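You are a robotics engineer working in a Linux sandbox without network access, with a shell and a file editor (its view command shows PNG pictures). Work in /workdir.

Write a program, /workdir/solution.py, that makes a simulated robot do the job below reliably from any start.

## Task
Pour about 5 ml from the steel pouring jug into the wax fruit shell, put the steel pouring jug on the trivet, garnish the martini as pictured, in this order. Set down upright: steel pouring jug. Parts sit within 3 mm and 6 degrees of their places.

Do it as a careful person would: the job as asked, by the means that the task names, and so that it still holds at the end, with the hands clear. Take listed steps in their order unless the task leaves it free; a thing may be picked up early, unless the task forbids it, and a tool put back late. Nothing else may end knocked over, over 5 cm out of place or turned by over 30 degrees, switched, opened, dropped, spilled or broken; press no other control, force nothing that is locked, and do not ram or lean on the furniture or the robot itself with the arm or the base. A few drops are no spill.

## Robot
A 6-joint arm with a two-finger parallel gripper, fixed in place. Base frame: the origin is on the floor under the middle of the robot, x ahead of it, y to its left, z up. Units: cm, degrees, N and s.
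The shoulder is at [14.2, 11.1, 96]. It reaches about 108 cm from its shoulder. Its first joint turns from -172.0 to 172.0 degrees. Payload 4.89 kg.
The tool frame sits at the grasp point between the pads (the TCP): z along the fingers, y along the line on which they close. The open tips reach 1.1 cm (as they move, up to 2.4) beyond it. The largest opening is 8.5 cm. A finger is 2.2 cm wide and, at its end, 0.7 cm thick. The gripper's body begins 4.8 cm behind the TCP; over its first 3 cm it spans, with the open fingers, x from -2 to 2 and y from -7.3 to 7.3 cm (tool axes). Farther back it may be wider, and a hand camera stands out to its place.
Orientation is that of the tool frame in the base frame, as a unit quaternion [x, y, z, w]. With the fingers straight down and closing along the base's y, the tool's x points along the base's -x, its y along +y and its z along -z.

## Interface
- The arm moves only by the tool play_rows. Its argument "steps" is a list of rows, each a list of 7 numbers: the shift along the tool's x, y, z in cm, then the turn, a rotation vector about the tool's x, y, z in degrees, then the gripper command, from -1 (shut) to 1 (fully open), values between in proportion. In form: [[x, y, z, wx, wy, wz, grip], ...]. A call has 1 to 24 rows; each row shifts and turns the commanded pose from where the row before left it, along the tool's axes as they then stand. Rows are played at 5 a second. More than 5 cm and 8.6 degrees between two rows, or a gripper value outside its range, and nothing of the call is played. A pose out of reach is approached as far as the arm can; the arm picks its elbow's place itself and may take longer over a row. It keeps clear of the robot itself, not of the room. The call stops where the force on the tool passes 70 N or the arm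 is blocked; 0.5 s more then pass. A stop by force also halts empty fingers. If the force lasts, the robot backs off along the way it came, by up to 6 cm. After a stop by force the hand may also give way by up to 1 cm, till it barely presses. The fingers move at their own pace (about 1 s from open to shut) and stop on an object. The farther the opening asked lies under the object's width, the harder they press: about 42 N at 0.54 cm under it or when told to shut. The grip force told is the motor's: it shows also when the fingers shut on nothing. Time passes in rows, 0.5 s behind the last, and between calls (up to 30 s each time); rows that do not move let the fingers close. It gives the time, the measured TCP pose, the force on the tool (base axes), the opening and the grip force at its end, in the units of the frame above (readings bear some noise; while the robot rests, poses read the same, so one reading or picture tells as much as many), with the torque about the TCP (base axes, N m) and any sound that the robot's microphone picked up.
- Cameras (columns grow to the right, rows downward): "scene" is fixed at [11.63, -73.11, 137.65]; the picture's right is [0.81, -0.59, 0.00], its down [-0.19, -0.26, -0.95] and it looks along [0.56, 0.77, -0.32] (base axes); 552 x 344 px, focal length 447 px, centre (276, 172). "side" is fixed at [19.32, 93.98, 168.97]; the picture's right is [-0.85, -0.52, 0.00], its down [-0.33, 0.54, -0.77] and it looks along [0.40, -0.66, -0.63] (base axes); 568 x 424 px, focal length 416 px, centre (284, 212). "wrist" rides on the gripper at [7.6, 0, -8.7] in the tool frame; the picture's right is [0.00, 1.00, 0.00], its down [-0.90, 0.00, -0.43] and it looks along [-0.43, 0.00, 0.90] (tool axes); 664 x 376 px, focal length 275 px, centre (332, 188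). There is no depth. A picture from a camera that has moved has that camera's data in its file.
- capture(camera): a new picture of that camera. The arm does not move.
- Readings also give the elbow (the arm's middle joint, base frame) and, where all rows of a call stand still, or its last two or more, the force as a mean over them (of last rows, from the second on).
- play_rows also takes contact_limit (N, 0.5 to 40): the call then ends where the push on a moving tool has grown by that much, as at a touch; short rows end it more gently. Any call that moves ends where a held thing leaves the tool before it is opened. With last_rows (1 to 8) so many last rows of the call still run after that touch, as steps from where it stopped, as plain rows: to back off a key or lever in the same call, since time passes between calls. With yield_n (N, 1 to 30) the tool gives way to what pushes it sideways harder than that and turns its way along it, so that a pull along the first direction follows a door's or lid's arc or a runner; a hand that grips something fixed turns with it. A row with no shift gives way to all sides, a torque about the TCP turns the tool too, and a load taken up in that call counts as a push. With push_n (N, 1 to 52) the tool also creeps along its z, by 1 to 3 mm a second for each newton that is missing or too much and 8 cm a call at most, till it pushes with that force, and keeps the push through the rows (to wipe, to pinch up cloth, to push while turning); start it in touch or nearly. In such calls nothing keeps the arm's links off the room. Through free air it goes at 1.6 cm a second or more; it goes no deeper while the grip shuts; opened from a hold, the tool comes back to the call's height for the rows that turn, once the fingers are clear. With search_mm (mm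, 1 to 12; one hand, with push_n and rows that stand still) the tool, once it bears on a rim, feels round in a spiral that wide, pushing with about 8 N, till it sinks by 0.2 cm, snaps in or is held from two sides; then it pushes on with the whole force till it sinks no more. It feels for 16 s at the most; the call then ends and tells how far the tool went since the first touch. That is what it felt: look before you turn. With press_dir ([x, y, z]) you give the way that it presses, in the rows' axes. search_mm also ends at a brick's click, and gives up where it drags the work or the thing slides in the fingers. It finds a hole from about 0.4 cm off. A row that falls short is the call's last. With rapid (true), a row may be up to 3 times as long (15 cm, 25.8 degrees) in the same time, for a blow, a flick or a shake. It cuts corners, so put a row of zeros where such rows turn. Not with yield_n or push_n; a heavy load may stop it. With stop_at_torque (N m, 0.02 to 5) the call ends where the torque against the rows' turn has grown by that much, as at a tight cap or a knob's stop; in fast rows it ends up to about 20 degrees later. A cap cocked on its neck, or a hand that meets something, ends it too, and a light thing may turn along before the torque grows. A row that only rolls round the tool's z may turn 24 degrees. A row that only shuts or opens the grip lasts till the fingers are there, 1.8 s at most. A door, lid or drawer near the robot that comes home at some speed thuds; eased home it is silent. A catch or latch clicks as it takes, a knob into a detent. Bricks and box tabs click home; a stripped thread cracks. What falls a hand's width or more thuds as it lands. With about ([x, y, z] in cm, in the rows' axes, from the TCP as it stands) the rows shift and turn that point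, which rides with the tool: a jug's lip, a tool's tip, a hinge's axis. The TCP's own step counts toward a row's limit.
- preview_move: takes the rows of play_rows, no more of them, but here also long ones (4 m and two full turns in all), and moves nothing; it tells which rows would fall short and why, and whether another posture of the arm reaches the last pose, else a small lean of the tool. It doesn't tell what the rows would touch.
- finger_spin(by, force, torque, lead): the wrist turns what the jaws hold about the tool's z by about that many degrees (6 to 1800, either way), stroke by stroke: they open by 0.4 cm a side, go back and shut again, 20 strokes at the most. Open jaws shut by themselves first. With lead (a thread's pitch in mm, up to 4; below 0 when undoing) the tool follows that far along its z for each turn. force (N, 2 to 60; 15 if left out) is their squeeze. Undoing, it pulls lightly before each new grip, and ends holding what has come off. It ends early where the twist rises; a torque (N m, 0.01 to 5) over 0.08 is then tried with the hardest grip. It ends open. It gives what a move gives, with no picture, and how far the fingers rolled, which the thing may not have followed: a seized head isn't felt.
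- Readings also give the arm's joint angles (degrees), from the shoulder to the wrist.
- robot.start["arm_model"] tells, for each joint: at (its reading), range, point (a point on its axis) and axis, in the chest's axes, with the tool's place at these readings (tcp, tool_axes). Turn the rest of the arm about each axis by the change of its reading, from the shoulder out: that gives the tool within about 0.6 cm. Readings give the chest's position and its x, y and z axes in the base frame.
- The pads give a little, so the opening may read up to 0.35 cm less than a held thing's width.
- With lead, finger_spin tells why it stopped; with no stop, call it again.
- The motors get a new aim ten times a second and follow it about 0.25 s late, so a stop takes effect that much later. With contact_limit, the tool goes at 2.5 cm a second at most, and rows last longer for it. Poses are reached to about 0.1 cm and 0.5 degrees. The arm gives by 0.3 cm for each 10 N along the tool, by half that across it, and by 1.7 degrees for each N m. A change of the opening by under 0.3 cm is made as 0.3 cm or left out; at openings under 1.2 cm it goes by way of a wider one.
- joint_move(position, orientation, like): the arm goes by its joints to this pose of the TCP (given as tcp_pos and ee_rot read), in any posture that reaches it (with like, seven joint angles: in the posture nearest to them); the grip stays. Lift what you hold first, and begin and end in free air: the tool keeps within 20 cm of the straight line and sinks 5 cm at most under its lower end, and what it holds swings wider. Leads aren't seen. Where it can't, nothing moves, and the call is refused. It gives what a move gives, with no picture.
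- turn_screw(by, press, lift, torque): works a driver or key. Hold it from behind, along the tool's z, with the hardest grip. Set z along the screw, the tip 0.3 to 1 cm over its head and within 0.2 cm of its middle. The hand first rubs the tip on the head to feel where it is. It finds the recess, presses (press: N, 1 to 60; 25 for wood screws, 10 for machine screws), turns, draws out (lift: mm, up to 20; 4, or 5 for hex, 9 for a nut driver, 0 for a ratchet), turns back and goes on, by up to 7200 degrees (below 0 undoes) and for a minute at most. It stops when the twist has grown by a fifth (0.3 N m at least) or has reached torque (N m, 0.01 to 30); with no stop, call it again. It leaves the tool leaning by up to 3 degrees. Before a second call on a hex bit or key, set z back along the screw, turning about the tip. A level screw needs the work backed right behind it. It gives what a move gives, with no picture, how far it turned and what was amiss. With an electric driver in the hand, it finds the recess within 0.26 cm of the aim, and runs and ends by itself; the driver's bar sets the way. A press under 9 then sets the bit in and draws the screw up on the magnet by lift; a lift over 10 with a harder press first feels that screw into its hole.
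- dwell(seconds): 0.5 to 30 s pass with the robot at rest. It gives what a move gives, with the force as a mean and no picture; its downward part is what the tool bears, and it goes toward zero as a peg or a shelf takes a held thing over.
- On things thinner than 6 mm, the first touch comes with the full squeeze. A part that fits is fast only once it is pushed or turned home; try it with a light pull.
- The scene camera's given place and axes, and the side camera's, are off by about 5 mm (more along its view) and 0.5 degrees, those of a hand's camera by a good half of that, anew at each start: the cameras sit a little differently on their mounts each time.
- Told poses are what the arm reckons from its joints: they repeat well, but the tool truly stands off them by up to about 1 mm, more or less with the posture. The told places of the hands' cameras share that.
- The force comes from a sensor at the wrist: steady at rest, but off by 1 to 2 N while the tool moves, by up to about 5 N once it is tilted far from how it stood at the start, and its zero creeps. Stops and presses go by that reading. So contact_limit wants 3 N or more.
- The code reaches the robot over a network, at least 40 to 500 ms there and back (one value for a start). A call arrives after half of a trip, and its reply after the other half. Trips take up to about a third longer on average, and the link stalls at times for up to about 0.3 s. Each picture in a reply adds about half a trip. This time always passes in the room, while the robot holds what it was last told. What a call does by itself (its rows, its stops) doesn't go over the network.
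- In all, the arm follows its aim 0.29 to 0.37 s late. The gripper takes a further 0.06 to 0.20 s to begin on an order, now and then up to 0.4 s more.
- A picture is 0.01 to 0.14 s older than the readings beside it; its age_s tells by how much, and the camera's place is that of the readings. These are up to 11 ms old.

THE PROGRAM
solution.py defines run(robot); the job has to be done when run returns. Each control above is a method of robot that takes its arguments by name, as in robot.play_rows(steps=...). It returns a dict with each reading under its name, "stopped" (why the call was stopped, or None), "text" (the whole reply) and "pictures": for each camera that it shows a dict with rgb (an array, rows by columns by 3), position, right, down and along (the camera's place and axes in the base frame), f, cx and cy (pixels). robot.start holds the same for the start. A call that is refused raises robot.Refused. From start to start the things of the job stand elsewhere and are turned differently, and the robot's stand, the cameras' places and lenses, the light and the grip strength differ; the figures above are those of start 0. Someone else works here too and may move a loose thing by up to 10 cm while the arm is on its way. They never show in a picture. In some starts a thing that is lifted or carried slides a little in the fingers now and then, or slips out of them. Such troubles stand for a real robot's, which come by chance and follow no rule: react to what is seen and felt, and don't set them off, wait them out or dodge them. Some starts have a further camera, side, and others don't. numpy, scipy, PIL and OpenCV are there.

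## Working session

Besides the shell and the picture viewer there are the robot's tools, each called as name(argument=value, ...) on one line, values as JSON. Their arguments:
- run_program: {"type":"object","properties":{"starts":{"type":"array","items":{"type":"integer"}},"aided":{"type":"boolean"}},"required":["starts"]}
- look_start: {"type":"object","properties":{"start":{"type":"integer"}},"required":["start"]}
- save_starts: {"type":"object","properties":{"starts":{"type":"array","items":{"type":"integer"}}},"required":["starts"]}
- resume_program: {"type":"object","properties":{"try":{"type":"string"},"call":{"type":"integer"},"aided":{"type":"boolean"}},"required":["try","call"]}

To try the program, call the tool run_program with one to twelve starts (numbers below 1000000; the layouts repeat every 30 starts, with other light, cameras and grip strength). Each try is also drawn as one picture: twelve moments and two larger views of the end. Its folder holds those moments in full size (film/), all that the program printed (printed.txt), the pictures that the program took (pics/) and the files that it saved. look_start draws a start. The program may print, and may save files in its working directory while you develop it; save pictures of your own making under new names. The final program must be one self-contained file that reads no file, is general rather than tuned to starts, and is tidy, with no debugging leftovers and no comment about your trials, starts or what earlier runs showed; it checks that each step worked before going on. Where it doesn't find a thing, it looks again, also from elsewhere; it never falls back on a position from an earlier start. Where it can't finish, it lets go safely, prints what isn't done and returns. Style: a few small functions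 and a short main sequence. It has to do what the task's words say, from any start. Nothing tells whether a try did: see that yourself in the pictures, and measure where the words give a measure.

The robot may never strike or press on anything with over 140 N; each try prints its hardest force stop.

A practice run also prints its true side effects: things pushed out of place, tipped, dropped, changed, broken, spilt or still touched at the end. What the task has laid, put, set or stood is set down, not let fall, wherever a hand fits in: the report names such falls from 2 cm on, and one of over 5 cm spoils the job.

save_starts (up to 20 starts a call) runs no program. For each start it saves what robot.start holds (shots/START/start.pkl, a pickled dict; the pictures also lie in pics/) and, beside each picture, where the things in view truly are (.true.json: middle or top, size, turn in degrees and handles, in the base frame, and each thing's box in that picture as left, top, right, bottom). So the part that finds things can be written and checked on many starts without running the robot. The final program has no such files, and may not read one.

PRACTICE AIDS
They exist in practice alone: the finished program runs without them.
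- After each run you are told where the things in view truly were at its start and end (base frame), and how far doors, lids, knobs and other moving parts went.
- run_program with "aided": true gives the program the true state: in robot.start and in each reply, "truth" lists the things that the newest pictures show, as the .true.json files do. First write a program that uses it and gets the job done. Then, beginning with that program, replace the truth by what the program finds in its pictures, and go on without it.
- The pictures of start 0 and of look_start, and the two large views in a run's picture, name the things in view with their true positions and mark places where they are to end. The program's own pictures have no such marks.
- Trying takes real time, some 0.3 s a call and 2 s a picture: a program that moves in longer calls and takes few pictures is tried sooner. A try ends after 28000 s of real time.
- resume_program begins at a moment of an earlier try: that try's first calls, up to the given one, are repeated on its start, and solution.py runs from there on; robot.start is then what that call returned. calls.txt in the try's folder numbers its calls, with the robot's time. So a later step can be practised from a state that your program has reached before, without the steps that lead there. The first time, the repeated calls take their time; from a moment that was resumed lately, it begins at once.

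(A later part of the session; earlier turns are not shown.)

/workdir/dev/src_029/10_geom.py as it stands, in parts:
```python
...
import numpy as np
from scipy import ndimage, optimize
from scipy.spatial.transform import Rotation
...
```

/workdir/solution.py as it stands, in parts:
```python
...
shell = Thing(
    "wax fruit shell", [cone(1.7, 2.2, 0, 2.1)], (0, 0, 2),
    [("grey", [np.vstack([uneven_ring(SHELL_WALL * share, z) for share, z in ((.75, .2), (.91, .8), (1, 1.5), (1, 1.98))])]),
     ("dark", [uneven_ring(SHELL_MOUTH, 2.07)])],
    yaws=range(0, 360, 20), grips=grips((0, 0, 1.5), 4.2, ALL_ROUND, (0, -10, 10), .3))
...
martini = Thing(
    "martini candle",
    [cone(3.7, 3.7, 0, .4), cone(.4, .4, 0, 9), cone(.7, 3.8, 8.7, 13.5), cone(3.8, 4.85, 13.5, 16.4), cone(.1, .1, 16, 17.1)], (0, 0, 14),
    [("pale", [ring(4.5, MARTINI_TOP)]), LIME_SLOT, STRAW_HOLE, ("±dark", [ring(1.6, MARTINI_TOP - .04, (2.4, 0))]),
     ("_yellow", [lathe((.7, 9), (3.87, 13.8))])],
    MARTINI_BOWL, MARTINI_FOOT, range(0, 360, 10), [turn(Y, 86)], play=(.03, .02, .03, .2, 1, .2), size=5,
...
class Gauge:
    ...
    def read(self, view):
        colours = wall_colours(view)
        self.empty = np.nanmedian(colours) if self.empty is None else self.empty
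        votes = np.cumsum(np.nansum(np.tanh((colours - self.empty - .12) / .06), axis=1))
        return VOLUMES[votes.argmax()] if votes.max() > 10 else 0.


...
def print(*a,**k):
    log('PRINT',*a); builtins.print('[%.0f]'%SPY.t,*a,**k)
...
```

```bash
cd /workdir && cat src/40_hand.py src/50_find.py
```

```text
# ---------------------------------------------------------------- moving and looking

class Trouble(Exception):
    """A step did not work."""


class Arm:
    """The robot, with what it holds (held), that thing's pose in the tool frame (hold) and the tool pose that took it (taken)."""

    def __init__(self, robot):
        self.robot, self.asked, self.mount = robot, FULL_OPEN, MOUNT
        self.held = self.hold = self.taken = None
        self.note(robot.start)
        self.aim = self.tool
        self.picture_offset = pose((self.tool - told_tool(robot.start["pictures"]["wrist"]))[:3, 3])

    def note(self, reading):
        self.reading, self.opening = reading, float(np.clip(reading["opening"], 0, FULL_OPEN))
        self.tool = pose(reading["tcp_pos"], Rotation.from_quat(reading["ee_rot"]).as_matrix())

    def play(self, path, **options):
        """Follow a list of poses. Tells whether the arm came through without a stop."""
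        for part in (path[i:i + 24] for i in range(0, len(path), 24)):
            rows = [[*map(float, step_of(inv(a) @ b)), self.asked / FULL_OPEN * 2 - 1] for a, b in zip([self.aim] + part, part)]
            self.note(self.robot.play_rows(steps=rows, **options))
            if self.reading["stopped"] or "out of reach" in self.reading["text"]:
                self.aim = self.tool
                return False
            lag = step_of(inv(part[-1]) @ self.tool)
            self.aim = part[-1] @ nudge(lag / 4 / max(1, np.linalg.norm(lag[:3])))
        return True

    def move(self, T, pace=1., **options):
        return self.play(line(self.aim, T, pace, eased=True), **options)

    def grip(self, opening):
        self.asked = float(np.clip(opening, 0, FULL_OPEN))
        self.play([self.aim])

    def grips(self):
        return self.reading["gripper_force"] > 8 and self.opening > max(.1, self.asked + .1)

    def look(self):
        picture = self.robot.capture(camera="wrist")["pictures"]["wrist"]
        view = View(picture, self.picture_offset @ told_tool(picture), self.opening, self.mount)
        view.held, view.hold = self.held, self.hold
        return view

    def load(self):
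        return carried(self.hold, skin(self.held.solids)) if self.held else np.zeros((0, 4))

    def travel(self, T, pace=1.):
        """Go to a pose by a way that is clear."""
        legs = route(self.aim, T, self.opening, self.load(), space(self.held), pace, self.held not in (jug, shell, martini))
        if legs is None:
            raise Trouble("no clear way for the arm")
        if not all(self.play(part) for part in (legs if self.held else [sum(legs, [])])):
            raise Trouble("the arm was held up on its way")


def raised(T, back, height):
    """A pose drawn back and lifted, and brought nearer if it is out of easy reach then."""
    T = T @ shift(z=-back)
    T, inward = shift(z=max(0, height - T[2, 3])) @ T, unit((SHOULDER - apply(T, -HAND * Z)) * [1, 1, 0])
    options = (pose(inward * way) @ T for way in range(0, 30, 2))
    return next((P for P in options if joints(P) is not None and joints(P)[2] > 28), T)


def detours(A, B, leg, tilting):
    """Lists of poses from A to B: plain ones first, then ones found by growing random ways out from both ends."""
    yield [A, B]
    for height, back in itertools.product((0, 101, 106, 112, 118), (0, 5, 11)):
        yield [A, raised(A, back, height), raised(B, back, height), B]
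    dice, trees = np.random.default_rng(), ([[A]], [[B]])
    for side in (0, 1) * 500:
        way, size = trees[side][int(len(trees[side]) * dice.random() ** .6)], dice.choice((2, 5, 9))
        twist = turn(dice.normal(size=3) * (tilting, tilting, 3) * size)
        T = pose(way[-1][:3, 3] + dice.normal((-.2, 0, .5 * (way[-1][2, 3] < 118)), 1) * size, (twist @ way[-1])[:3, :3])
        if leg(way[-1], T) is not None:
            trees[side].append(way + [T])
            other = min(trees[1 - side], key=lambda other: apart(other[-1], T) @ (1, .3))
            yield (way + [T] + other[::-1])[::1 - 2 * side]


def route(A, B, opening, load, obstacles, pace, tilting):
    """Legs (lists of poses) of a clear way from A to B, or None."""
    ends, known = [obstacles.room(T, opening, load) - .15 for T in (A, B)], {}

    def clear(T):
        need = min(1.2, *(end + np.linalg.norm((T - P)[:3, 3]) / 12 for end, P in zip(ends, (A, B))))
        return obstacles.room(T, opening, load) > max(need, -5)

    def leg(a, b):
        key = a.tobytes() + b.tobytes()
        if key not in known:
            turns = (0, 360, -360) if effort(a, b) > .3 else (0,)
            known[key] = next((line(a, b, pace, extra, eased=len(load) > 0) * int(apart(a, b).max() > .01)
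                               for extra in turns if all(map(clear, line(a, b, .6, extra)[::-1]))), None)
        return known[key]

    for way in detours(A, B, leg, tilting):
        if all(leg(a, b) is not None for a, b in itertools.pairwise(way)):
            legs = []
            while len(way) > 1:
                skip = next(k for k in range(len(way) - 1, 0, -1) if leg(way[0], way[k]) is not None)
                legs, way = legs + [leg(way[0], way[skip])], way[skip:]
            return legs


def viewpoints(arm, centre, distance, bearings, subject=None, azimuths=range(0, 360, 30)):
    """Clear tool poses of one orientation that show a point at the given places in the picture (degrees right and down)."""
    obstacles, load, screens = space(arm.held), arm.load(), Space(placed(arm.held, subject, workshop))
    eyes = -apply(MOUNT, unit(np.c_[np.tan(np.radians(bearings)), np.ones(len(bearings))])[:, None] * (distance + np.c_[[0, 3, 7, 12, 20]]))
    options = []
    for azimuth, lean, sway in itertools.product(azimuths, (0, -20, 20, -40, 40), (0, -20, 20, -35, 35)):
        facing = pose(centre) @ turn(Z, azimuth) @ FINGERS_DOWN @ turn(Y, lean) @ turn(X, sway)
        cameras = apply(facing, eyes[:, 0] + MOUNT[:3, 3])
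        hidden = np.mean([screens.gap(balls(centre + 2.5 * unit(camera - centre), camera, .8)) < 0 for camera in cameras])
        cost = 3 * effort(arm.aim, facing @ pose(eyes[0, 0])) + (abs(lean) + abs(sway)) / 50 + 4 * hidden
        options += [(cost + 1.3 * k, [facing @ pose(eye) for eye in eyes[:, k]]) for k in range(5)]
    for _, poses in sorted(options, key=lambda option: option[0]):
        if all(obstacles.room(T, arm.opening, load) > 1.2 for T in poses):
            return poses
    raise Trouble("no place to look from")


def views_from(arm, poses, pace=1.):
    views = []
    for T in poses:
        arm.travel(T, pace)
        views.append(arm.look())
    return views


def views_on_arrival(arm, T, pace=1.):
    """Go to a pose, looking from both sides of it on the way and from the pose itself."""
    obstacles, load = space(arm.held), arm.load()
    sides = sorted((shift(z=1.5) @ T @ shift(-2, side) for side in (-6, 6)), key=lambda P: apart(arm.aim, P)[0])
    return views_from(arm, [P for P in sides if obstacles.room(P, arm.opening, load) > .8] + [T], pace)


# ---------------------------------------------------------------- finding things

CLOSE, WIDE = ((-26, -7), (0, -21), (26, -7)), ((-20, -14), (0, -4), (20, -14))
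LEAST_SUPPORT = .33
ROW = {jug: 18, shell: 35, board: 55, garnish_board: 82}    # about how far along the table from the trivet to search first


def ways_to_rest(thing):
    """Upright and fallen: the looks, the turns, the axes along which it may be off and the slack in height, tilt and turn."""
    upright = thing.looks, [turn(Z, yaw) for yaw in thing.yaws], (X, Y), (0, *thing.slack)
    turns = [turn(Z, heading) @ fall for fall in thing.falls for heading in range(0, 360, 15)]
    return [upright] + [(thing.side_looks or thing.looks, turns, (X, Y, Z), (.4, 6, 6, 8 * (thing not in (martini, shot, straw))))] * bool(turns)


def unhidden(views, thing, T):
    """The views without what hides a thing at a pose: other things in front of it, and the slot it stands in."""
    centre = apply(T, thing.middle)
    for view in views:
        depth, view = apply(inv(view.camera), centre)[2] + (thing.size > 8) * 30, copy.copy(view)
        view.floor = T[2, 3] + max(thing.sunk, thing.seat.depth * (T[2, 3] > TABLE + 5)) + .15 if thing.sunk and tilt_of(T) < 15 else 0.
        for other in LOOSE:
            P = view.tool @ view.hold if other is view.held else other.pose
            if other is not thing and P is not None:
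                pieces = [(piece, apply(inv(view.camera) @ P, piece)[:, 2]) for piece in other.pieces() if apply(P, piece)[:, 2].max() > centre[2]]
                view = view.behind(P, [piece for piece, depths in pieces if depths.min() > .5 and depths.mean() < depth])
        yield view


def fit(thing, centre, views, step):
    """The support and the pose of the best fit of a thing near a point, in any of its ways to rest."""
    found = []
    for fallen, (looks, turns, axes, slack) in enumerate(ways_to_rest(thing)):
        poses = [rested(thing, pose(centre) @ R @ inv(pose(thing.middle))) for R in turns]
        shown, offsets = list(unhidden(views, thing, poses[0])), lattice(step * (3.1 if fallen else 6.1), step, axes)
        rises = {0, thing.sunk * (thing in (lime, sign) and not fallen)}    # these two also stand outside their slots
        for (_, T), rise in itertools.product(best([scan(looks, T, shown, offsets, 3) for T in poses], 3), rises):
            support, T = refine(looks, shift(z=rise) @ rested(thing, T), shown, [.4, .4, *slack], (7, 5, 4, 3, 2, 2))
            found.append((support * (1 if not fallen else .95 if tilt_of(T) > 15 else .7), T))
    return best(found)[0]


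def refit(thing, views, turning=True, more_looks=()):
    """The corrected pose of a thing that should not have moved."""
    looks, _, axes, slack = ways_to_rest(thing)[-1 if tilt_of(thing.pose) > 15 else 0]
    if thing.side_looks and apply(inv(thing.pose), views[-1].camera[:3, 3])[2] < thing.middle[2] + 3:
        looks, turning = thing.side_looks, len(axes) > 2
    views, looks = list(unhidden(views, thing, thing.pose)), [*looks, *more_looks]
    guess = scan(looks, thing.pose, views, lattice(.46, .15, axes), 2)[1]
    support, T = refine(looks, guess, views, np.multiply([.5, .5, *slack], [.4] * 3 + [.4 * turning] * 3))
    log("refit", thing.name, support, step_of(inv(thing.pose) @ T), len(views))
    if support < LEAST_SUPPORT * .7:
        thing.sure = False
        raise Trouble(f"the {thing.name} is not where it was")
    return T


def hits(thing, views, places):
    """Rough poses of a thing round some places, on the table or on a board, the likeliest first."""
    step, blur = (.4, 2) if thing.size < 4 else (.7, 3) if thing.size < 8 else (1, 4)
    offsets, found = np.vstack([lattice(7, step) + height * Z for height in ((.2, 1.4) if thing in GARNISH else (0,))]), []
    for looks, turns, _, _ in ways_to_rest(thing):
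        poses = [R @ inv(pose(thing.middle)) for R in turns[::2 if len(turns) < 30 else 3]]
        poses = [shift(z=TABLE - apply(T, np.vstack(thing.pieces()))[:, 2].min()) @ T for T in poses]
        for place in places:
            found += best([scan(looks, pose(place) @ T, views, offsets, blur) for T in poses], 2)
    return [T for _, T in best(found, len(found))]


def sweep(thing, views, middle, reach):
    """The supports and poses of the likeliest finds of a thing round a point; the outer places only if the inner ones show none."""
    places, clear_find = middle * [1, 1, 0] + sorted(lattice(reach, 9.8), key=np.linalg.norm), .45 if thing in GARNISH else .7
    others, found = Space(placed(thing, board, garnish_board, trivet), 0), []
    for part in places[:9], places[9:]:
        tried = []
        for T in hits(thing, views, part) if all(support < clear_find for support, _ in found) else ():
            centre = apply(T, thing.middle)
            new = all(np.linalg.norm(centre - other) > 2.5 for other in tried)
            if new and len(tried) < 4 and others.gap(np.r_[centre, 0][None]) > .5 and all(support < clear_find + .1 for support, _ in found):
                tried.append(centre)
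                found.append(fit(thing, centre, views, .39 if thing.size < 4 else .56 if thing.size < 8 else .8))
    log("sweep", thing.name, *[np.r_[s, apply(T, thing.middle)] for s, T in best(found, 2)])
    return [(support, T) for support, T in best(found, 2) if support > LEAST_SUPPORT]


def inspect(arm, thing, T):
    """Look closely at a pose where a thing may be, and take its true one if it is there. Gives the views then."""
    centre, distance = apply(T, thing.middle), 11 + 2.1 * thing.size
    before, thing.pose = thing.pose, T
    views = views_from(arm, viewpoints(arm, centre, distance, CLOSE, thing))
    support, found = fit(thing, centre, views, distance / 45)
    if tilt_of(found) > 15:
        support, found = best([(support, found), fit(thing, apply(found, thing.middle), views, distance / 45)])[0]
    log("inspect", thing.name, support, found[:3, 3] - T[:3, 3], tilt_of(found))
    as_expected = thing.sure and np.linalg.norm(apply(found, thing.middle) - centre) < .8
    thing.sure = support > LEAST_SUPPORT * (.6 if as_expected else 1)
    thing.pose = found if thing.sure else before
    return views if thing.sure else None


def along_table(y):
    return apply(trivet.pose, (-21, y, 0))


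def locate(arm, thing):
    """Get a close fix on a thing, searching round its last place and then the whole work area if need be. Gives the close views."""
    last = along_table(ROW.get(thing, ROW[garnish_board])) if thing.pose is None else np.r_[thing.centre()[:2], TABLE]
    views = thing.pose is not None and inspect(arm, thing, thing.pose)
    row = sorted(map(along_table, range(0, 120, 22)), key=lambda spot: np.linalg.norm(spot - last))
    spots = iter([last, *(last + lattice(11, 11)[[0, 4, 1, 3]]), *row])
    while not views:
        spot = next(spots, None)
        if spot is None:
            raise Trouble(f"the {thing.name} was not found")
        wide = views_from(arm, viewpoints(arm, spot, 26 + 2 * thing.size, WIDE))
        for _, T in sweep(thing, wide, spot, 15):
            views = views or inspect(arm, thing, T)
    return views


def spot(arm, thing, views, middle, reach):
    """Take a thing's pose from some views: where it was, if they show it there, or else the best find round a point."""
    arm.robot.dwell(seconds=.5)    # keeps the link to the robot alive through long searches
    stayed = thing in GARNISH and thing.pose is not None and fit(thing, thing.centre(), views, .39)
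    finds = [stayed] if stayed and stayed[0] > .45 else sweep(thing, views, middle, reach)
    thing.pose = finds[0][1] if finds else thing.pose


def remount(arm, views, mount):
    arm.mount = mount
    for view in views:
        view.remount(mount)


def set_by_pads(arm, views):
    remount(arm, views, nudge(np.median([step_of(mount_by_pads(view) @ inv(MOUNT)) for view in views], 0)) @ MOUNT)


def calibrate(arm):
    """Find how the camera is turned on the hand, from views of the serving board from three sides."""
    locate(arm, board)
    views = [view for azimuth in (330, 90, 210)
             for view in views_from(arm, viewpoints(arm, board.centre(), 24, CLOSE[::2], board, (azimuth, azimuth + 30)))]
    views = list(unhidden(views, board, board.pose))
    support, board.pose = refine(board.looks, board.pose, views, [.3, .3, 0, 0, 0, 2], (6, 4, 3, 3, 2, 2, 2), [.003] * 3 + [.5] * 3)
    log("calibrated", support, step_of(views[0].mount @ inv(MOUNT)))
    if support < LEAST_SUPPORT * 1.15:
        raise Trouble(f"the {board.name} is not where it was")
    arm.mount = views[0].mount


def find_trivet(arm):
    """Find the trivet at the right end of the table, and with it the fittings round the work. Gives the views."""
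    views = []
    for x, y in (52, -18), (52, -34), (58, -4), (58, -46):
        views += views_from(arm, [shift(x, y, 127) @ FINGERS_DOWN @ turn(Y, -10)])
        set_by_pads(arm, views)
        for support, T in sweep(trivet, views, np.array([76, -28, 0]), 30)[:1] if len(views) > 1 else ():
            if support > .6:
                trivet.pose, workshop.pose, leaflet.pose = T, T, T @ shift(-4, 63)
                return views
    raise Trouble(f"the {trivet.name} was not found")


def survey_garnish(arm, far_views=()):
    """Take in where the parts stand on and round the garnish board."""
    middle = garnish_board.centre()
    views = [*far_views, *(view for y in (-5, 9) for view in views_from(arm, viewpoints(arm, middle + y * Y, 36, WIDE[::2])))]
    for thing in garnish_board, martini, shot, lime, straw, sign, swirl, blossom:
        if not thing.sure:
            spot(arm, thing, views, middle, {garnish_board: 10, martini: 35}.get(thing, 22))
    locate(arm, martini)


def survey(arm):
    """Find everything, from far and then from nearer."""
    views = find_trivet(arm)[:1] + [views_from(arm, viewpoints(arm, along_table(y), 46, [(0, -10)]))[0] for y in (15, 42, 68, 94)]
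    set_by_pads(arm, views)
    spot(arm, leaflet, views, leaflet.centre(), 10)
    for thing in jug, garnish_board, board, shell:
        spot(arm, thing, views, along_table(ROW[thing]), 15)
    if garnish_board.pose is None:
        locate(arm, garnish_board)
    survey_garnish(arm, views[3:])
    locate(arm, jug)
    UNSEEN.clear()
    for thing in GARNISH:
        if thing.pose is None:
            locate(arm, thing)
```

```bash
cd /workdir && cat src/60_place.py
```

```text
# ---------------------------------------------------------------- picking and placing

PADS = shift(z=.5)
PACE = {jug: .7, shell: .5, martini: .7}
NEARLY_HOME = .25
TRIES_ACROSS = np.outer((0, 0, 1, -1, 2, -2, 3, -3), .11 * Y)
TRIES_ROUND = np.vstack([np.zeros((2, 3)), ring(.15, n=6), ring(.3, n=6) @ turn(Z, 30)[:3, :3]])
STEM = [("green", [lathe((.07, 0), (.13, .06), (.16, .16), (.16, 3), n=12)])]


def back_off(thing):
    return shift(z=-max(4., 1.3 * thing.size))


def gap_for(width):
    return width + (1.2 if width > 2 else 1.7)


def access(thing, *without):
    """A measure of how freely the hand gets at a thing by a grip: below 0 if it doesn't."""
    hard, soft = Space(placed(thing)), Space(placed(thing, board, garnish_board, *without), 0)

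    def room(T, width):
        poses = T, T @ back_off(thing), shift(z=3) @ T
        if any(hard.room(P, opening) < thing.margin for P, opening in [(T, width), *((P, gap_for(width)) for P in poses)]):
            return -1.
        return min(soft.room(P, gap_for(width)) for P in poses)
    return room


def plan(arm, thing, seat):
    """The grip on a thing and its turn in a seat that suit the hand best, or None."""
    at_start, at_seat, options = access(thing), access(thing, seat.base), []
    for roll, (cost, grip, width) in itertools.product(thing.rolls if tilt_of(thing.pose) > 15 else [0], thing.grips):
        T = thing.pose @ pose(thing.middle) @ turn(Y, roll) @ inv(pose(thing.middle))
        A = T @ grip
        room = at_start(A, width)
        for yaw_cost, yaw in seat.yaws() if room > 0 else ():
            way = effort(arm.aim, A) + 1.5 * effort(A, seat.pose(yaw) @ grip)
            options.append((cost + yaw_cost + way + 6 * abs(A[2, 1]), room, T, grip, width, yaw))
    choice, least = None, np.inf
    for cost, room, T, grip, width, yaw in sorted(options, key=lambda option: option[0]):
        if cost < least:
            room = min(room, at_seat(seat.pose(yaw, NEARLY_HOME * bool(seat.look)) @ grip, width), 1.5)
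            if room > 0 and cost + 1.5 * (1.5 - room) < least:
                thing.pose, choice, least = T, (grip, width, yaw), cost + 1.5 * (1.5 - room)
    log("plan", thing.name, least, *([step_of(inv(FINGERS_DOWN) @ choice[0]), choice[1:]] if choice else []))
    return choice


def withdraw(arm, thing, width):
    arm.grip(gap_for(width))
    arm.move(arm.aim @ back_off(thing), .4)


def pick(arm, thing, grip, width):
    arm.grip(gap_for(width))
    seen = refit(thing, views_on_arrival(arm, thing.pose @ grip @ back_off(thing)))
    if thing is not martini or tilt_of(seen) > 15:
        thing.pose = seen
    if arm.move(thing.pose @ grip, .4, contact_limit=6):
        landing = step_of(inv(thing.pose @ grip) @ arm.tool)
        arm.grip(width - .6)
        log("gripped", thing.name, landing, arm.opening, arm.reading["gripper_force"], arm.reading["force"])
    if not (arm.grips() and -.6 < arm.opening - width < .5):
        withdraw(arm, thing, max(width, arm.opening) if arm.grips() else width)
        raise Trouble(f"the fingers missed the {thing.name}")
    thing.mark_seated(False)
    if thing.home is None and thing.sunk and tilt_of(thing.pose) < 15:
        thing.home = thing.pose
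    arm.held, arm.hold, arm.taken = thing, inv(grip @ nudge(landing * [1, 0, 1, 0, 1, 0])), arm.aim
    if not arm.move(shift(z=thing.sunk + 2.5) @ arm.aim, .25):
        raise Trouble(f"the {thing.name} did not come up")
    log("lifted", arm.opening, arm.reading["gripper_force"], arm.reading["force"])
    fit_hold(arm, [arm.look()])


def fit_hold(arm, views):
    """See that the hand still holds its thing, and correct the pose of a heavy one: it may have slid or turned between the pads."""
    looks, near = moved(inv(PADS) @ arm.hold, arm.held.held_looks), [copy.copy(view) for view in views]
    support, T = 1., np.eye(4)
    for view in near:
        view.tool, view.floor = inv(PADS), -99.
        view.remount(view.mount)
    if sum(len(uv) for *_, uv in edges(near[0], T, looks)) > 60:
        guesses = best([scan(looks, turn(Y, angle), near, lattice(.9, .1, (X, Z)), 1.5) for angle in range(-24, 25, 2)], 4)
        stay, *slid = (refine(looks, T, near, arm.held.play) for T in [T, *(T for _, T in guesses)])
        support, T = best([(stay[0] + .04, stay[1]), *slid])[0]
        log("hold", arm.held.name, stay[0], step_of(stay[1]), *([best(slid)[0][0], step_of(T)] if T is not stay[1] else []))
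    if support < LEAST_SUPPORT * 1.3 or not arm.grips():
        raise Trouble(f"the {arm.held.name} has slipped in the fingers")
    arm.hold = PADS @ T @ inv(PADS) @ arm.hold
    for view in views:
        view.hold = arm.hold


def let_go(arm):
    thing, arm.held = arm.held, None
    thing.sure = arm.grips()
    thing.pose = arm.tool @ arm.hold if thing.sure else rested(thing, pose(arm.tool[:3, 3]))
    withdraw(arm, thing, arm.opening)


def lower(arm, T, pace=.02, force=4):
    """Creep down to a pose, or a little past it, till something bears. Gives the height left."""
    arm.play(line(arm.aim, shift(z=-1) @ T, pace), contact_limit=force)
    return arm.tool[2, 3] - T[2, 3]


def steer(arm, *poses):
    """Go gently from pose to pose, making up for the arm's lag at each, till something bears."""
    for T in poses:
        if not arm.move(T, .2, contact_limit=6):
            break
        log("steered", (arm.tool - T)[:3, 3])
        arm.aim = arm.tool


def sight_foot(arm, view):
    """Correct how the blossom, or a sign held by its edges, has swung between the pads."""
    T, pivot = view.tool @ arm.hold, shift(z=apply(inv(arm.hold), (tip_reach(arm.opening) - .6) * Z)[2])
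    looks, slack, reach = arm.held.looks, [.02, .02, .03, 5, 5, 0], 8
    if arm.held is blossom:
        looks, slack, reach, view = STEM, [.05, .05, .1, 2, 2, 0], 12, view.behind(T, blossom.pieces()[1:])
    support, seen = refine(moved(inv(pivot), looks), T @ pivot, [view], slack, (reach, 8, 5, 3, 2, 2))
    log("stem", support, step_of(inv(T @ pivot) @ seen))
    if support > LEAST_SUPPORT:
        arm.hold = inv(view.tool) @ seen @ inv(pivot)


def sound(arm, seat, yaw, across):
    """Touch down beside a seat. That tells how high the held thing is, and a picture then shows it level with the hole."""
    T = seat.pose(yaw, seat.depth) @ inv(arm.hold)
    T = pose(across * np.copysign(.8, across @ (T @ arm.hold - T @ arm.mount)[:3, 3])) @ T
    arm.move(shift(z=1) @ T, .25, contact_limit=6)
    height = lower(arm, T)
    arm.hold = inv(arm.tool) @ shift(z=-height) @ arm.tool @ arm.hold
    log("sounded", arm.held.name, height)
    if arm.held.sunk:
        view = arm.look()
        if arm.held is blossom or arm.opening > 4:
            sight_foot(arm, view)
        shown = list(unhidden([view], seat.base, seat.base.pose))
        seat.base.pose = refine([seat.look], seat.base.pose, shown, [.1, .1, .03, 0, 0, 0], (4, 3, 2, 2))[1]
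    arm.move(shift(z=.8) @ arm.aim, .25)


def heel_in(arm, seat, T, along):
    """Dip one end of a long or wide foot into its hole, push it to the wall there and right it. Gives the pose to lower it to, if it went in."""
    mouth, tilt, dip = shift(z=seat.depth) @ T, min(12, 32 / seat.radius), .6 * seat.depth

    def heeled(way, angle, ahead, height):
        edge = pose((mouth @ arm.hold)[:3, 3] + seat.radius * way)
        return pose(ahead * way + height * Z) @ edge @ turn(np.cross(Z, way), angle) @ inv(edge) @ mouth

    def room_for(way):
        P = heeled(way, tilt, -.5, -dip)
        return min(space(arm.held).room(P, arm.opening), space(arm.held, seat.base).room(P, arm.opening, arm.load()))
    way = max((along, -along), key=lambda way: min(room_for(way), 1) + .1 * way @ T[:3, 2])
    log("heel", room_for(way), way @ T[:3, 2])
    steer(arm, heeled(way, tilt, -.5, .6), heeled(way, tilt, -.5, .3))
    note("hover", arm, heeled(way, tilt, -.5, .3), way, along)
    arm.play(line(arm.aim, heeled(way, tilt, -.5, -dip), .02), contact_limit=7)
    note("dip", arm, heeled(way, tilt, -.5, -dip), way, along)
    if arm.tool[2, 3] < heeled(way, tilt, 0, -.2)[2, 3]:
        arm.play(line(arm.aim, heeled(way, tilt, .4, -dip), .025), contact_limit=3)
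        ahead = way @ (arm.tool - heeled(way, tilt, 0, -dip))[:3, 3]
        note("push", arm, heeled(way, tilt, 0, -dip), way, along)
        arm.move(heeled(way, 0, ahead + .05, -dip), .15, contact_limit=9)
        note("right", arm, heeled(way, 0, ahead, -dip), way, along)
        if apart(arm.tool, T)[1] < 2:
            arm.aim = arm.tool
            return shift(z=(T - arm.tool)[2, 3]) @ arm.tool


def enter(arm, seat, yaw, offset):
    """Lower the held thing into its seat, a little along and across from where that seems to be. Tells whether it went in."""
    across = unit((seat.pose(yaw) if seat.period == 180 else arm.aim)[:3, 1] * (1, 1, 0))
    along = np.cross(across, Z)
    if seat.look:
        sound(arm, seat, yaw, across)
    T = pose(offset @ [along, across, Z]) @ seat.pose(yaw) @ inv(arm.hold)
    if not arm.grips() or space(arm.held).room(T, arm.opening) < -.15 - NEARLY_HOME:
        raise Trouble(f"the {arm.held.name} has slipped in the fingers")
    if not seat.radius:
        steer(arm, *(shift(z=seat.depth + above) @ T for above in ((.6, .3) if seat.look else (1.2, .8))))
    elif (T := heel_in(arm, seat, T, along)) is None:
        log("lowered", arm.held.name, offset[:2], "left", 9.)
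        return False
    left = lower(arm, T, min(.012 + .008 * seat.depth, .025), 8 if seat.look else 4)
    log("lowered", arm.held.name, offset[:2], "left", left, (arm.tool - T)[:2, 3], arm.reading["force"])
    return left < (NEARLY_HOME if seat.look else 1.2)


def line_up(arm, seat, yaw):
    """Bring the held thing over its seat, and look at both."""
    def tool(height):
        return seat.pose(yaw, height) @ inv(arm.hold)
    for _ in range(3):
        views = views_on_arrival(arm, tool(seat.depth + 2.5), PACE.get(arm.held, 1.))
        fit_hold(arm, views)
        if apart(arm.aim, tool(seat.depth + 2.5))[1] < 8 or space(arm.held).room(tool(0), arm.opening) < -.15 - NEARLY_HOME:
            break
    if seat.base is not trivet or seat is jug.seat:
        seat.base.pose = refit(seat.base, views, arm.held is not martini, [martini.seat.look] * (arm.held is martini))


def insert(arm, seat, yaw):
    """Carry the held thing to a seat and leave it there, trying round the place if it lands on the rim."""
    for offset in TRIES_ACROSS if seat.radius or seat.period == 180 else TRIES_ROUND:
        line_up(arm, seat, yaw)
        if enter(arm, seat, yaw, offset):
            return let_go(arm)
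        arm.move(shift(z=seat.depth + 1) @ arm.aim, .25)
        arm.move(seat.pose(yaw, seat.depth + 1.5) @ inv(arm.hold), .25)
    raise Trouble(f"the {arm.held.name} does not go in")


def put_back(arm):
    """Set down what the hand holds where it was taken from or, if there is no way there, right below."""
    if arm.held and arm.grips():
        lay = tilt_of(arm.held.pose) > 15
        with contextlib.suppress(Trouble):
            fit_hold(arm, [arm.look()])
        target = arm.taken if lay else arm.held.pose @ inv(arm.hold)
        with contextlib.suppress(Trouble):
            arm.travel(shift(z=arm.held.sunk + 2.5 + lay * arm.held.size) @ target, .5)
        lower(arm, shift(z=(target - arm.aim)[2, 3]) @ arm.aim, force=10 if lay else 4)
        arm.hold = inv(target) @ arm.held.pose
    if arm.held:
        let_go(arm)


def is_seated(thing, views, strict):
    """Whether a thing sits in its seat, as closely as can be had (strict) or just well enough."""
    seat = thing.seat
    thing.mark_seated(False)
    if np.linalg.norm(thing.centre() - apply(seat.pose(), thing.middle)) < 2:
        seat.base.pose = refit(seat.base, views)
        D = inv(seat.pose()) @ thing.pose
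        placed_well = np.linalg.norm(apply(D, thing.middle) - thing.middle) < (.5 if seat.depth else 1.2)
        upright = tilt_of(D) < (2.6 if strict and thing is blossom else 8)
        square = thing is not martini or abs(bearing(D[:, 0])) < (2.6 if strict else 4.5)
        log("seated", thing.name, apply(D, thing.middle) - thing.middle, tilt_of(D), wrap(bearing(D[:, 0]), seat.period))
        thing.mark_seated(placed_well and upright and square)
    return thing.seated


def free_seats(thing, lean=None, period=15):
    """Places on the freest parts of the table."""
    others = Space(placed(thing), 0)
    places = [(others.gap(np.r_[apply(trivet.pose, place + 3 * Z), 0][None]), place) for place in block((-27, -22), range(0, 40, 4), [0])]
    return [Seat(trivet, pose(place), 0, period, lean=lean) for _, place in best(places, 3)]


def ways_on(thing):
    """The seats to take a thing to next, best first. A fallen one may first be stood on a flat place (the squat swirl rights itself),
    go back into the slot it came from, or be laid with its top toward the robot."""
    seat, fallen = thing.seat, tilt_of(thing.pose) > 15
    if fallen and thing is martini:
        yield Seat(board, shift(1.8, 0, BOARD_TOP), 0)
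    if fallen and thing in (shot, swirl):
        yield from free_seats(thing, pose(Z * 1.6 * np.sin(np.radians(tilt_of(thing.pose))), thing.pose[:3, :3]) if thing is swirl else None)
    yield seat
    if fallen and thing.home is not None:
        slot = Thing("slot", [], seat.mouth[:3, 3], [seat.look], place=thing.home @ shift(z=thing.sunk) @ inv(seat.mouth))
        yield replace(seat, base=slot, depth=thing.sunk)
    if fallen and thing is not swirl:
        lying = turn(Z, 180 - bearing(thing.falls[0][:, 2])) @ thing.falls[0] @ inv(pose(thing.middle))
        yield from free_seats(thing, shift(z=-apply(lying, np.vstack(thing.pieces()))[:, 2].min()) @ lying, 360)


def transfer(arm, thing):
    """Take a thing to the best seat that it can be brought to in one grip."""
    for seat in ways_on(thing):
        if choice := plan(arm, thing, seat):
            grip, width, yaw = choice
            pick(arm, thing, grip, width)
            return insert(arm, seat, yaw)
    raise Trouble(f"no way to get hold of the {thing.name}")


def assemble(arm, thing):
    """Bring a thing to its seat and see that it sits there."""
    if not thing.seat.base.sure:
        locate(arm, thing.seat.base)
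    for tries_left in range(4, -1, -1):
        if is_seated(thing, locate(arm, thing), strict=tries_left > 1):
            return
        if tries_left:
            transfer(arm, thing)
    raise Trouble(f"the {thing.name} does not sit right")


def stand_up(arm, thing):
    """Stand a thing up if it has fallen over."""
    if tilt_of(thing.pose) > 15 and locate(arm, thing) and tilt_of(thing.pose) > 15:
        transfer(arm, thing)
```

```bash
cd /workdir && cat src/70_pour.py src/80_main.py; cat dev/spy.py
```

```text
# ---------------------------------------------------------------- pouring

LEVELS = np.arange(.35, 2.05, .02)
RADII = np.interp(LEVELS, (.35, .6, .9, 1.1, 1.5, 1.8, 2.05), (.4, .8, 1.08, 1.18, 1.3, 1.36, 1.41))
VOLUMES = np.cumsum(np.pi * RADII ** 2 * .02)
ENOUGH, READY_TILT, FIRST_TILT, LAST_TILT = 4.6, 68., 79., 96.


def follow_lip(arm, view):
    """Correct the tipped jug's place in the hand by where the view shows its lip."""
    T, looks = view.tool @ arm.hold, [("blue", JUG_RIM[1])]
    guess = scan(looks, T, [view], lattice(1.1, .08, view.camera[:3, :2].T), 2)[1]
    stay, slid = (refine(looks, P, [view], [.15, .15, .15, 1, 1, 1], (4, 3, 2, 2)) for P in (T, guess))
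    support, seen = best([(stay[0] + .04, stay[1]), slid])[0]
    slide, ray = apply(seen, LIP) - apply(T, LIP), unit(apply(T, LIP) - view.camera[:3, 3])
    log("lip", support, slide - ray * (slide @ ray), slide @ ray)
    if not arm.grips() or support < LEAST_SUPPORT * .6 or np.linalg.norm(np.cross(slide, ray)) > 1:
        raise Trouble(f"the {jug.name} has slid in the fingers")
    arm.hold = view.hold = inv(view.tool) @ pose(slide - ray * (slide @ ray)) @ T
    return view


def wall_colours(view):
    """How yellow the shell's inner wall is, level by level, where the view shows it."""
    view = view.behind(view.tool @ view.hold, JUG_RIM[1])
    support, T = refine(shell.looks, shell.pose, [view], [.1, .1, .02, 0, 0, 0])
    if support < LEAST_SUPPORT * .7:
        raise Trouble(f"the {shell.name} is not where it was")
    wall, eye = np.array([ring(r, z) for r, z in zip(RADII, LEVELS)]), apply(inv(T), view.camera[:3, 3])
    mouth = wall + (eye - wall) * ((2.1 - wall[..., 2:]) / (eye[2] - wall[..., 2:]))
    uv = view.project(apply(T, wall))
    shown = (np.linalg.norm(mouth[..., :2], axis=-1) < 1.25) & (sample(view.free, uv) > .9)
    return np.where(shown, sample(view.shade("yellow", 1.2), uv), np.nan)


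class Gauge:
    """Tells the wax in the shell (ml) by the level up to which its wall has turned yellow."""
    empty = None

    def read(self, view):
        colours = wall_colours(view)
        self.empty = np.nanmedian(colours) if self.empty is None else self.empty
        votes = np.cumsum(np.nansum(np.tanh((colours - self.empty - .12) / .06), axis=1))
        return VOLUMES[votes.argmax()] if votes.max() > 10 else 0.


def over_shell(heading, side, tilt, above=0.):
    """The jug's pose with its lip over the shell, rolled so that the camera sees past it."""
    height = max(3.1, .8 + LIP[2] * np.cos(np.radians(tilt)) - .45 * np.sin(np.radians(tilt))) + above
    lip = shift(-.25 + (above > 0) * min(4, .7 * (height - 3.1)), side * .75, height)
    return pose(shell.pose[:3, 3]) @ turn(Z, heading) @ lip @ turn(Y, tilt) @ turn(Z, side * 18) @ pose(-LIP)


def plan_pour():
    """The grip on the jug's rim, the side it is on and the heading to pour in."""
    obstacles, reach, options = space(jug), access(jug), []
    for (_, grip, width), side in zip(jug.grips, (1, -1)):
        load = carried(inv(grip), skin(jug.solids))
        for heading in ALL_ROUND if reach(jug.pose @ grip, width) > .3 else ():
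            stages = (0, 2.5), (35, 2.5), (READY_TILT, 2.5), (FIRST_TILT - 3,), (86,)
            if all(obstacles.room(over_shell(heading, side, *stage) @ grip, width, load) > .3 for stage in stages):
                options.append((-abs(wrap(heading - bearing(shell.centre() - jug.centre()))), grip, width, side, heading))
    if not options:
        raise Trouble("no room to pour")
    return best(options)[0][1:]


def dribble(arm, tool, gauge):
    """Tip the jug in short nods, a little farther each time, till the shell holds enough."""
    def measure():
        return gauge.read(follow_lip(arm, arm.look()))
    tilt, sag, poured = FIRST_TILT, 0., [measure()]
    while poured[-1] < ENOUGH or measure() < ENOUGH - .2:
        if tilt > LAST_TILT or not arm.play([tool(tilt - less) for less in [1.5] + [0] * 5 + [1.5] + [3] * 5]):
            raise Trouble("the pour was cut short")
        poured.append(measure())
        log("nod", tilt, poured[-1])
        if poured[-1] < poured[0] + .35:
            tilt += .25 if poured[0] else .2 if poured[-1] else .4
            continue
        dried_up = poured[-1] < poured[-4:][0] + .3    # as when the jug sags between the pads
        sag = min(sag + .04, .2) if dried_up else sag * .6
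        tilt += sag + np.clip(.11 - .1 * (poured[-1] - poured[-2]), -.05, .08)


def pour(arm, gauge):
    def tool(tilt, above=0.):
        return over_shell(heading, side, tilt, above) @ inv(arm.hold)

    def swing(start, end):
        return arm.play([tool(start + (end - start) * share, 2.5) for share in np.sin(np.linspace(0, np.pi / 2, 24)[1:]) ** 2])
    for thing in trivet, shell, jug:
        locate(arm, thing)
    grip, width, side, heading = plan_pour()
    pick(arm, jug, grip, width)
    fit_hold(arm, views_from(arm, [tool(0, 2.5)], PACE[jug]))
    try:
        if not (arm.move(tool(0, 2.5), .3) and swing(0, READY_TILT)):
            raise Trouble("the pour was cut short")
        wall_colours(follow_lip(arm, arm.look()))
        arm.move(tool(FIRST_TILT - 3), .3)
        dribble(arm, tool, gauge)
    finally:
        tilt = min(READY_TILT, tilt_of(arm.aim @ arm.hold))
        arm.move(tool(tilt, 2.5), .3)
        swing(tilt, 0)


def park_jug(arm):
    if arm.held:
        fit_hold(arm, [arm.look()])
        reach, tools = access(jug, trivet), {yaw: jug.seat.pose(yaw) @ inv(arm.hold) for yaw in ALL_ROUND}
        insert(arm, jug.seat, max(tools, key=lambda yaw: min(reach(tools[yaw], arm.opening), 1.5) - effort(arm.aim, tools[yaw])))
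    put_back(arm)
    assemble(arm, jug)


# ---------------------------------------------------------------- the job

def attempt(arm, step, *arguments):
    """Do a step, beginning it anew after trouble. Tells whether it was done."""
    for _ in range(3):
        try:
            step(arm, *arguments)
            return True
        except (Trouble, arm.robot.Refused) as trouble:
            print(trouble)
            put_back(arm)
    return False


def clear_away(arm):
    arm.travel(shift(45, 20, 125) @ FINGERS_DOWN)


def run(robot):
    arm = Arm(robot)
    steps = [("finding the things", survey), ("calibrating the camera", calibrate),
             ("pouring the wax", pour, Gauge()), ("putting the jug on the trivet", park_jug), ("finding the parts", survey_garnish),
             *((f"standing up the {thing.name}", stand_up, thing) for thing in (shot, swirl)),
             *((f"placing the {thing.name}", assemble, thing) for thing in GARNISH)]
    while steps and attempt(arm, *steps[0][1:]):
        steps.pop(0)
    attempt(arm, clear_away)
    print("Not done: " + ", ".join(step[0] for step in steps) if steps else "Done.")


import pickle,time,traceback,builtins
np.set_printoptions(precision=2,suppress=True,linewidth=250)
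SPY=None
def log(*a):
    f=lambda x: '%.2f'%x if isinstance(x,(float,np.floating)) else str(np.round(np.array(x,float),2)) if isinstance(x,(list,tuple)) else str(x)
    builtins.print('%4.0f v%d c%d'%(SPY.t,SPY.n,SPY.calls),*map(f,a),file=open('log.txt','a'))
def print(*a,**k):
    log('PRINT',*a); builtins.print('[%.0f]'%SPY.t,*a,**k)
class Spy:
    def __init__(s,robot):
        s.t=0; s.r=robot; s.start=robot.start; s.Refused=robot.Refused; s.truth={}; s.last=robot.start; s.note(robot.start); s.n=0; s.calls=0; s.arm=None
    def note(s,rep):
        s.t=rep.get('time_s',s.t+.4)
        for t in rep.get('truth',[]): s.truth[t['name']]=t
    def capture(s,camera):
        rep=s.r.capture(camera=camera); s.note(rep); s.n+=1; s.calls+=1; arm=s.arm
        tag='/'.join(f.name for f in traceback.extract_stack()[:-2] if f.name in globals() and f.name not in('run','_run','attempt','views_from'))
        extra=dict(mount=arm.mount,offset=arm.picture_offset,held=arm.held and arm.held.name,hold=arm.hold,poses={t.name:t.pose for t in THINGS})
        pickle.dump(dict(rep,t=s.t,tag=tag,last={k:v for k,v in s.last.items() if k not in('pictures','truth')},all=s.truth,**extra),open(f'v{s.n:03d}.pkl','wb'))
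        return rep
    def __getattr__(s,name):
        def call(**kw):
            s.last=getattr(s.r,name)(**kw); s.note(s.last); s.calls+=1
            if s.last.get('stopped') and not 'contact_limit' in kw or 'sound' in s.last: log('STOP',s.last.get('stopped'),s.last.get('sound'),s.last.get('opening'),s.last.get('gripper_force'))
            return s.last
        return call
_Arm=Arm
class Arm(_Arm):
    def __init__(s,robot):
        global SPY
        SPY=Spy(robot); SPY.arm=s; _Arm.__init__(s,SPY)
GIVE={}
F0=np.zeros(3)
def note(name,arm,T,way,along):
    global F0
    R=np.array([way,np.cross(Z,along),Z]); f=np.array(arm.reading['force'])
    if name=='hover': F0=f
    log('note',name,R@(arm.tool-T)[:3,3],'%.1f'%apart(arm.tool,T)[1],(R@(f-F0)).round(1),'S' if arm.reading['stopped'] else '-')
```

```bash
cd /workdir && python - <<'E'
p='src/10_geom.py'
s=open(p).read()
if not s.startswith('"""'):
    s='''"""Pour wax into the fruit shell, put the jug on the trivet and garnish the martini.

Things are found by fitting their outlines to wrist pictures. The wax is measured by its level in the shell.
Each part is set into its seat by sight and touch, and looked at again before the next one is taken."""
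'''+s
    open(p,'w').write(s)
E
cat > final.sh <<'E'
#!/bin/sh
cd /workdir; cat src/[1-8]*.py | grep -vE '^ *(log|note)\(' > solution.py
E
chmod +x final.sh && ./final.sh && python -c "import solution; print('ok')" && wc -l solution.py && grep -nE '\b(log|note|print|open)\(' solution.py; python - <<'E'
import ast,re
src=open('/workdir/solution.py').read()
t=ast.parse(src)
# names stored but never loaded, per function; module names never used; undefined names
for f in ast.walk(t):
    if isinstance(f,ast.FunctionDef):
        st={n.id for n in ast.walk(f) if isinstance(n,ast.Name) and isinstance(n.ctx,ast.Store)}|{a.arg for a in f.args.args}
        ld={n.id for n in ast.walk(f) if isinstance(n,ast.Name) and isinstance(n.ctx,ast.Load)}
        u=st-ld-{'_','self'}
        if u: print('unused in',f.name,u)
loads={n.id for n in ast.walk(t) if isinstance(n,ast.Name) and isinstance(n.ctx,ast.Load)}|{n.attr for n in ast.walk(t) if isinstance(n,ast.Attribute)}
top=set()
for n in t.body:
    if isinstance(n,(ast.FunctionDef,ast.ClassDef)): top.add(n.name)
    elif isinstance(n,ast.Assign): top|={m.id for x in n.targets for m in ast.walk(x) if isinstance(m,ast.Name) and isinstance(m.ctx,ast.Store)}
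    elif isinstance(n,(ast.Import,ast.ImportFrom)): top|={a.asname or a.name for a in n.names}
print('unused top',top-loads)
import builtins
allst={n.id for n in ast.walk(t) if isinstance(n,ast.Name) and isinstance(n.ctx,ast.Store)}|{n.arg for n in ast.walk(t) if isinstance(n,ast.arg)}|{n.name for n in ast.walk(t) if isinstance(n,(ast.FunctionDef,ast.ClassDef,ast.ExceptHandler))}|top|set(dir(builtins))
print('undefined',{n.id for n in ast.walk(t) if isinstance(n,ast.Name)}-allst)
print(max(map(len,src.splitlines())))
E
mkdir -p keep && cp solution.py keep/final_a.py; free -m; df -h /workdir | tail -1
```

```text
ok
1383 solution.py
257:        self.log, self.shades, self.floor = np.log(picture["rgb"].astype(np.float32) + 12), {}, 0.
641:        self.note(robot.start)
645:    def note(self, reading):
653:            self.note(self.robot.play_rows(steps=rows, **options))
1365:            print(trouble)
1383:    print("Not done: " + ", ".join(step[0] for step in steps) if steps else "Done.")
unused top {'optimize'}
undefined set()
169
               total        used        free      shared  buff/cache   available
Mem:            3984         443        3024          13         794        3541
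Swap:              0           0           0
/dev/vda        252G   23G   59G  28% /
```

```bash
cd /workdir && sed -i 's/^from scipy import ndimage, optimize/from scipy import ndimage/' src/10_geom.py && ./final.sh && python -c "import solution; print('ok')" && cp solution.py keep/final_a.py && md5sum solution.py
```

```text
ok
bd6b324875470002e3b23b643adc3623  solution.py
```

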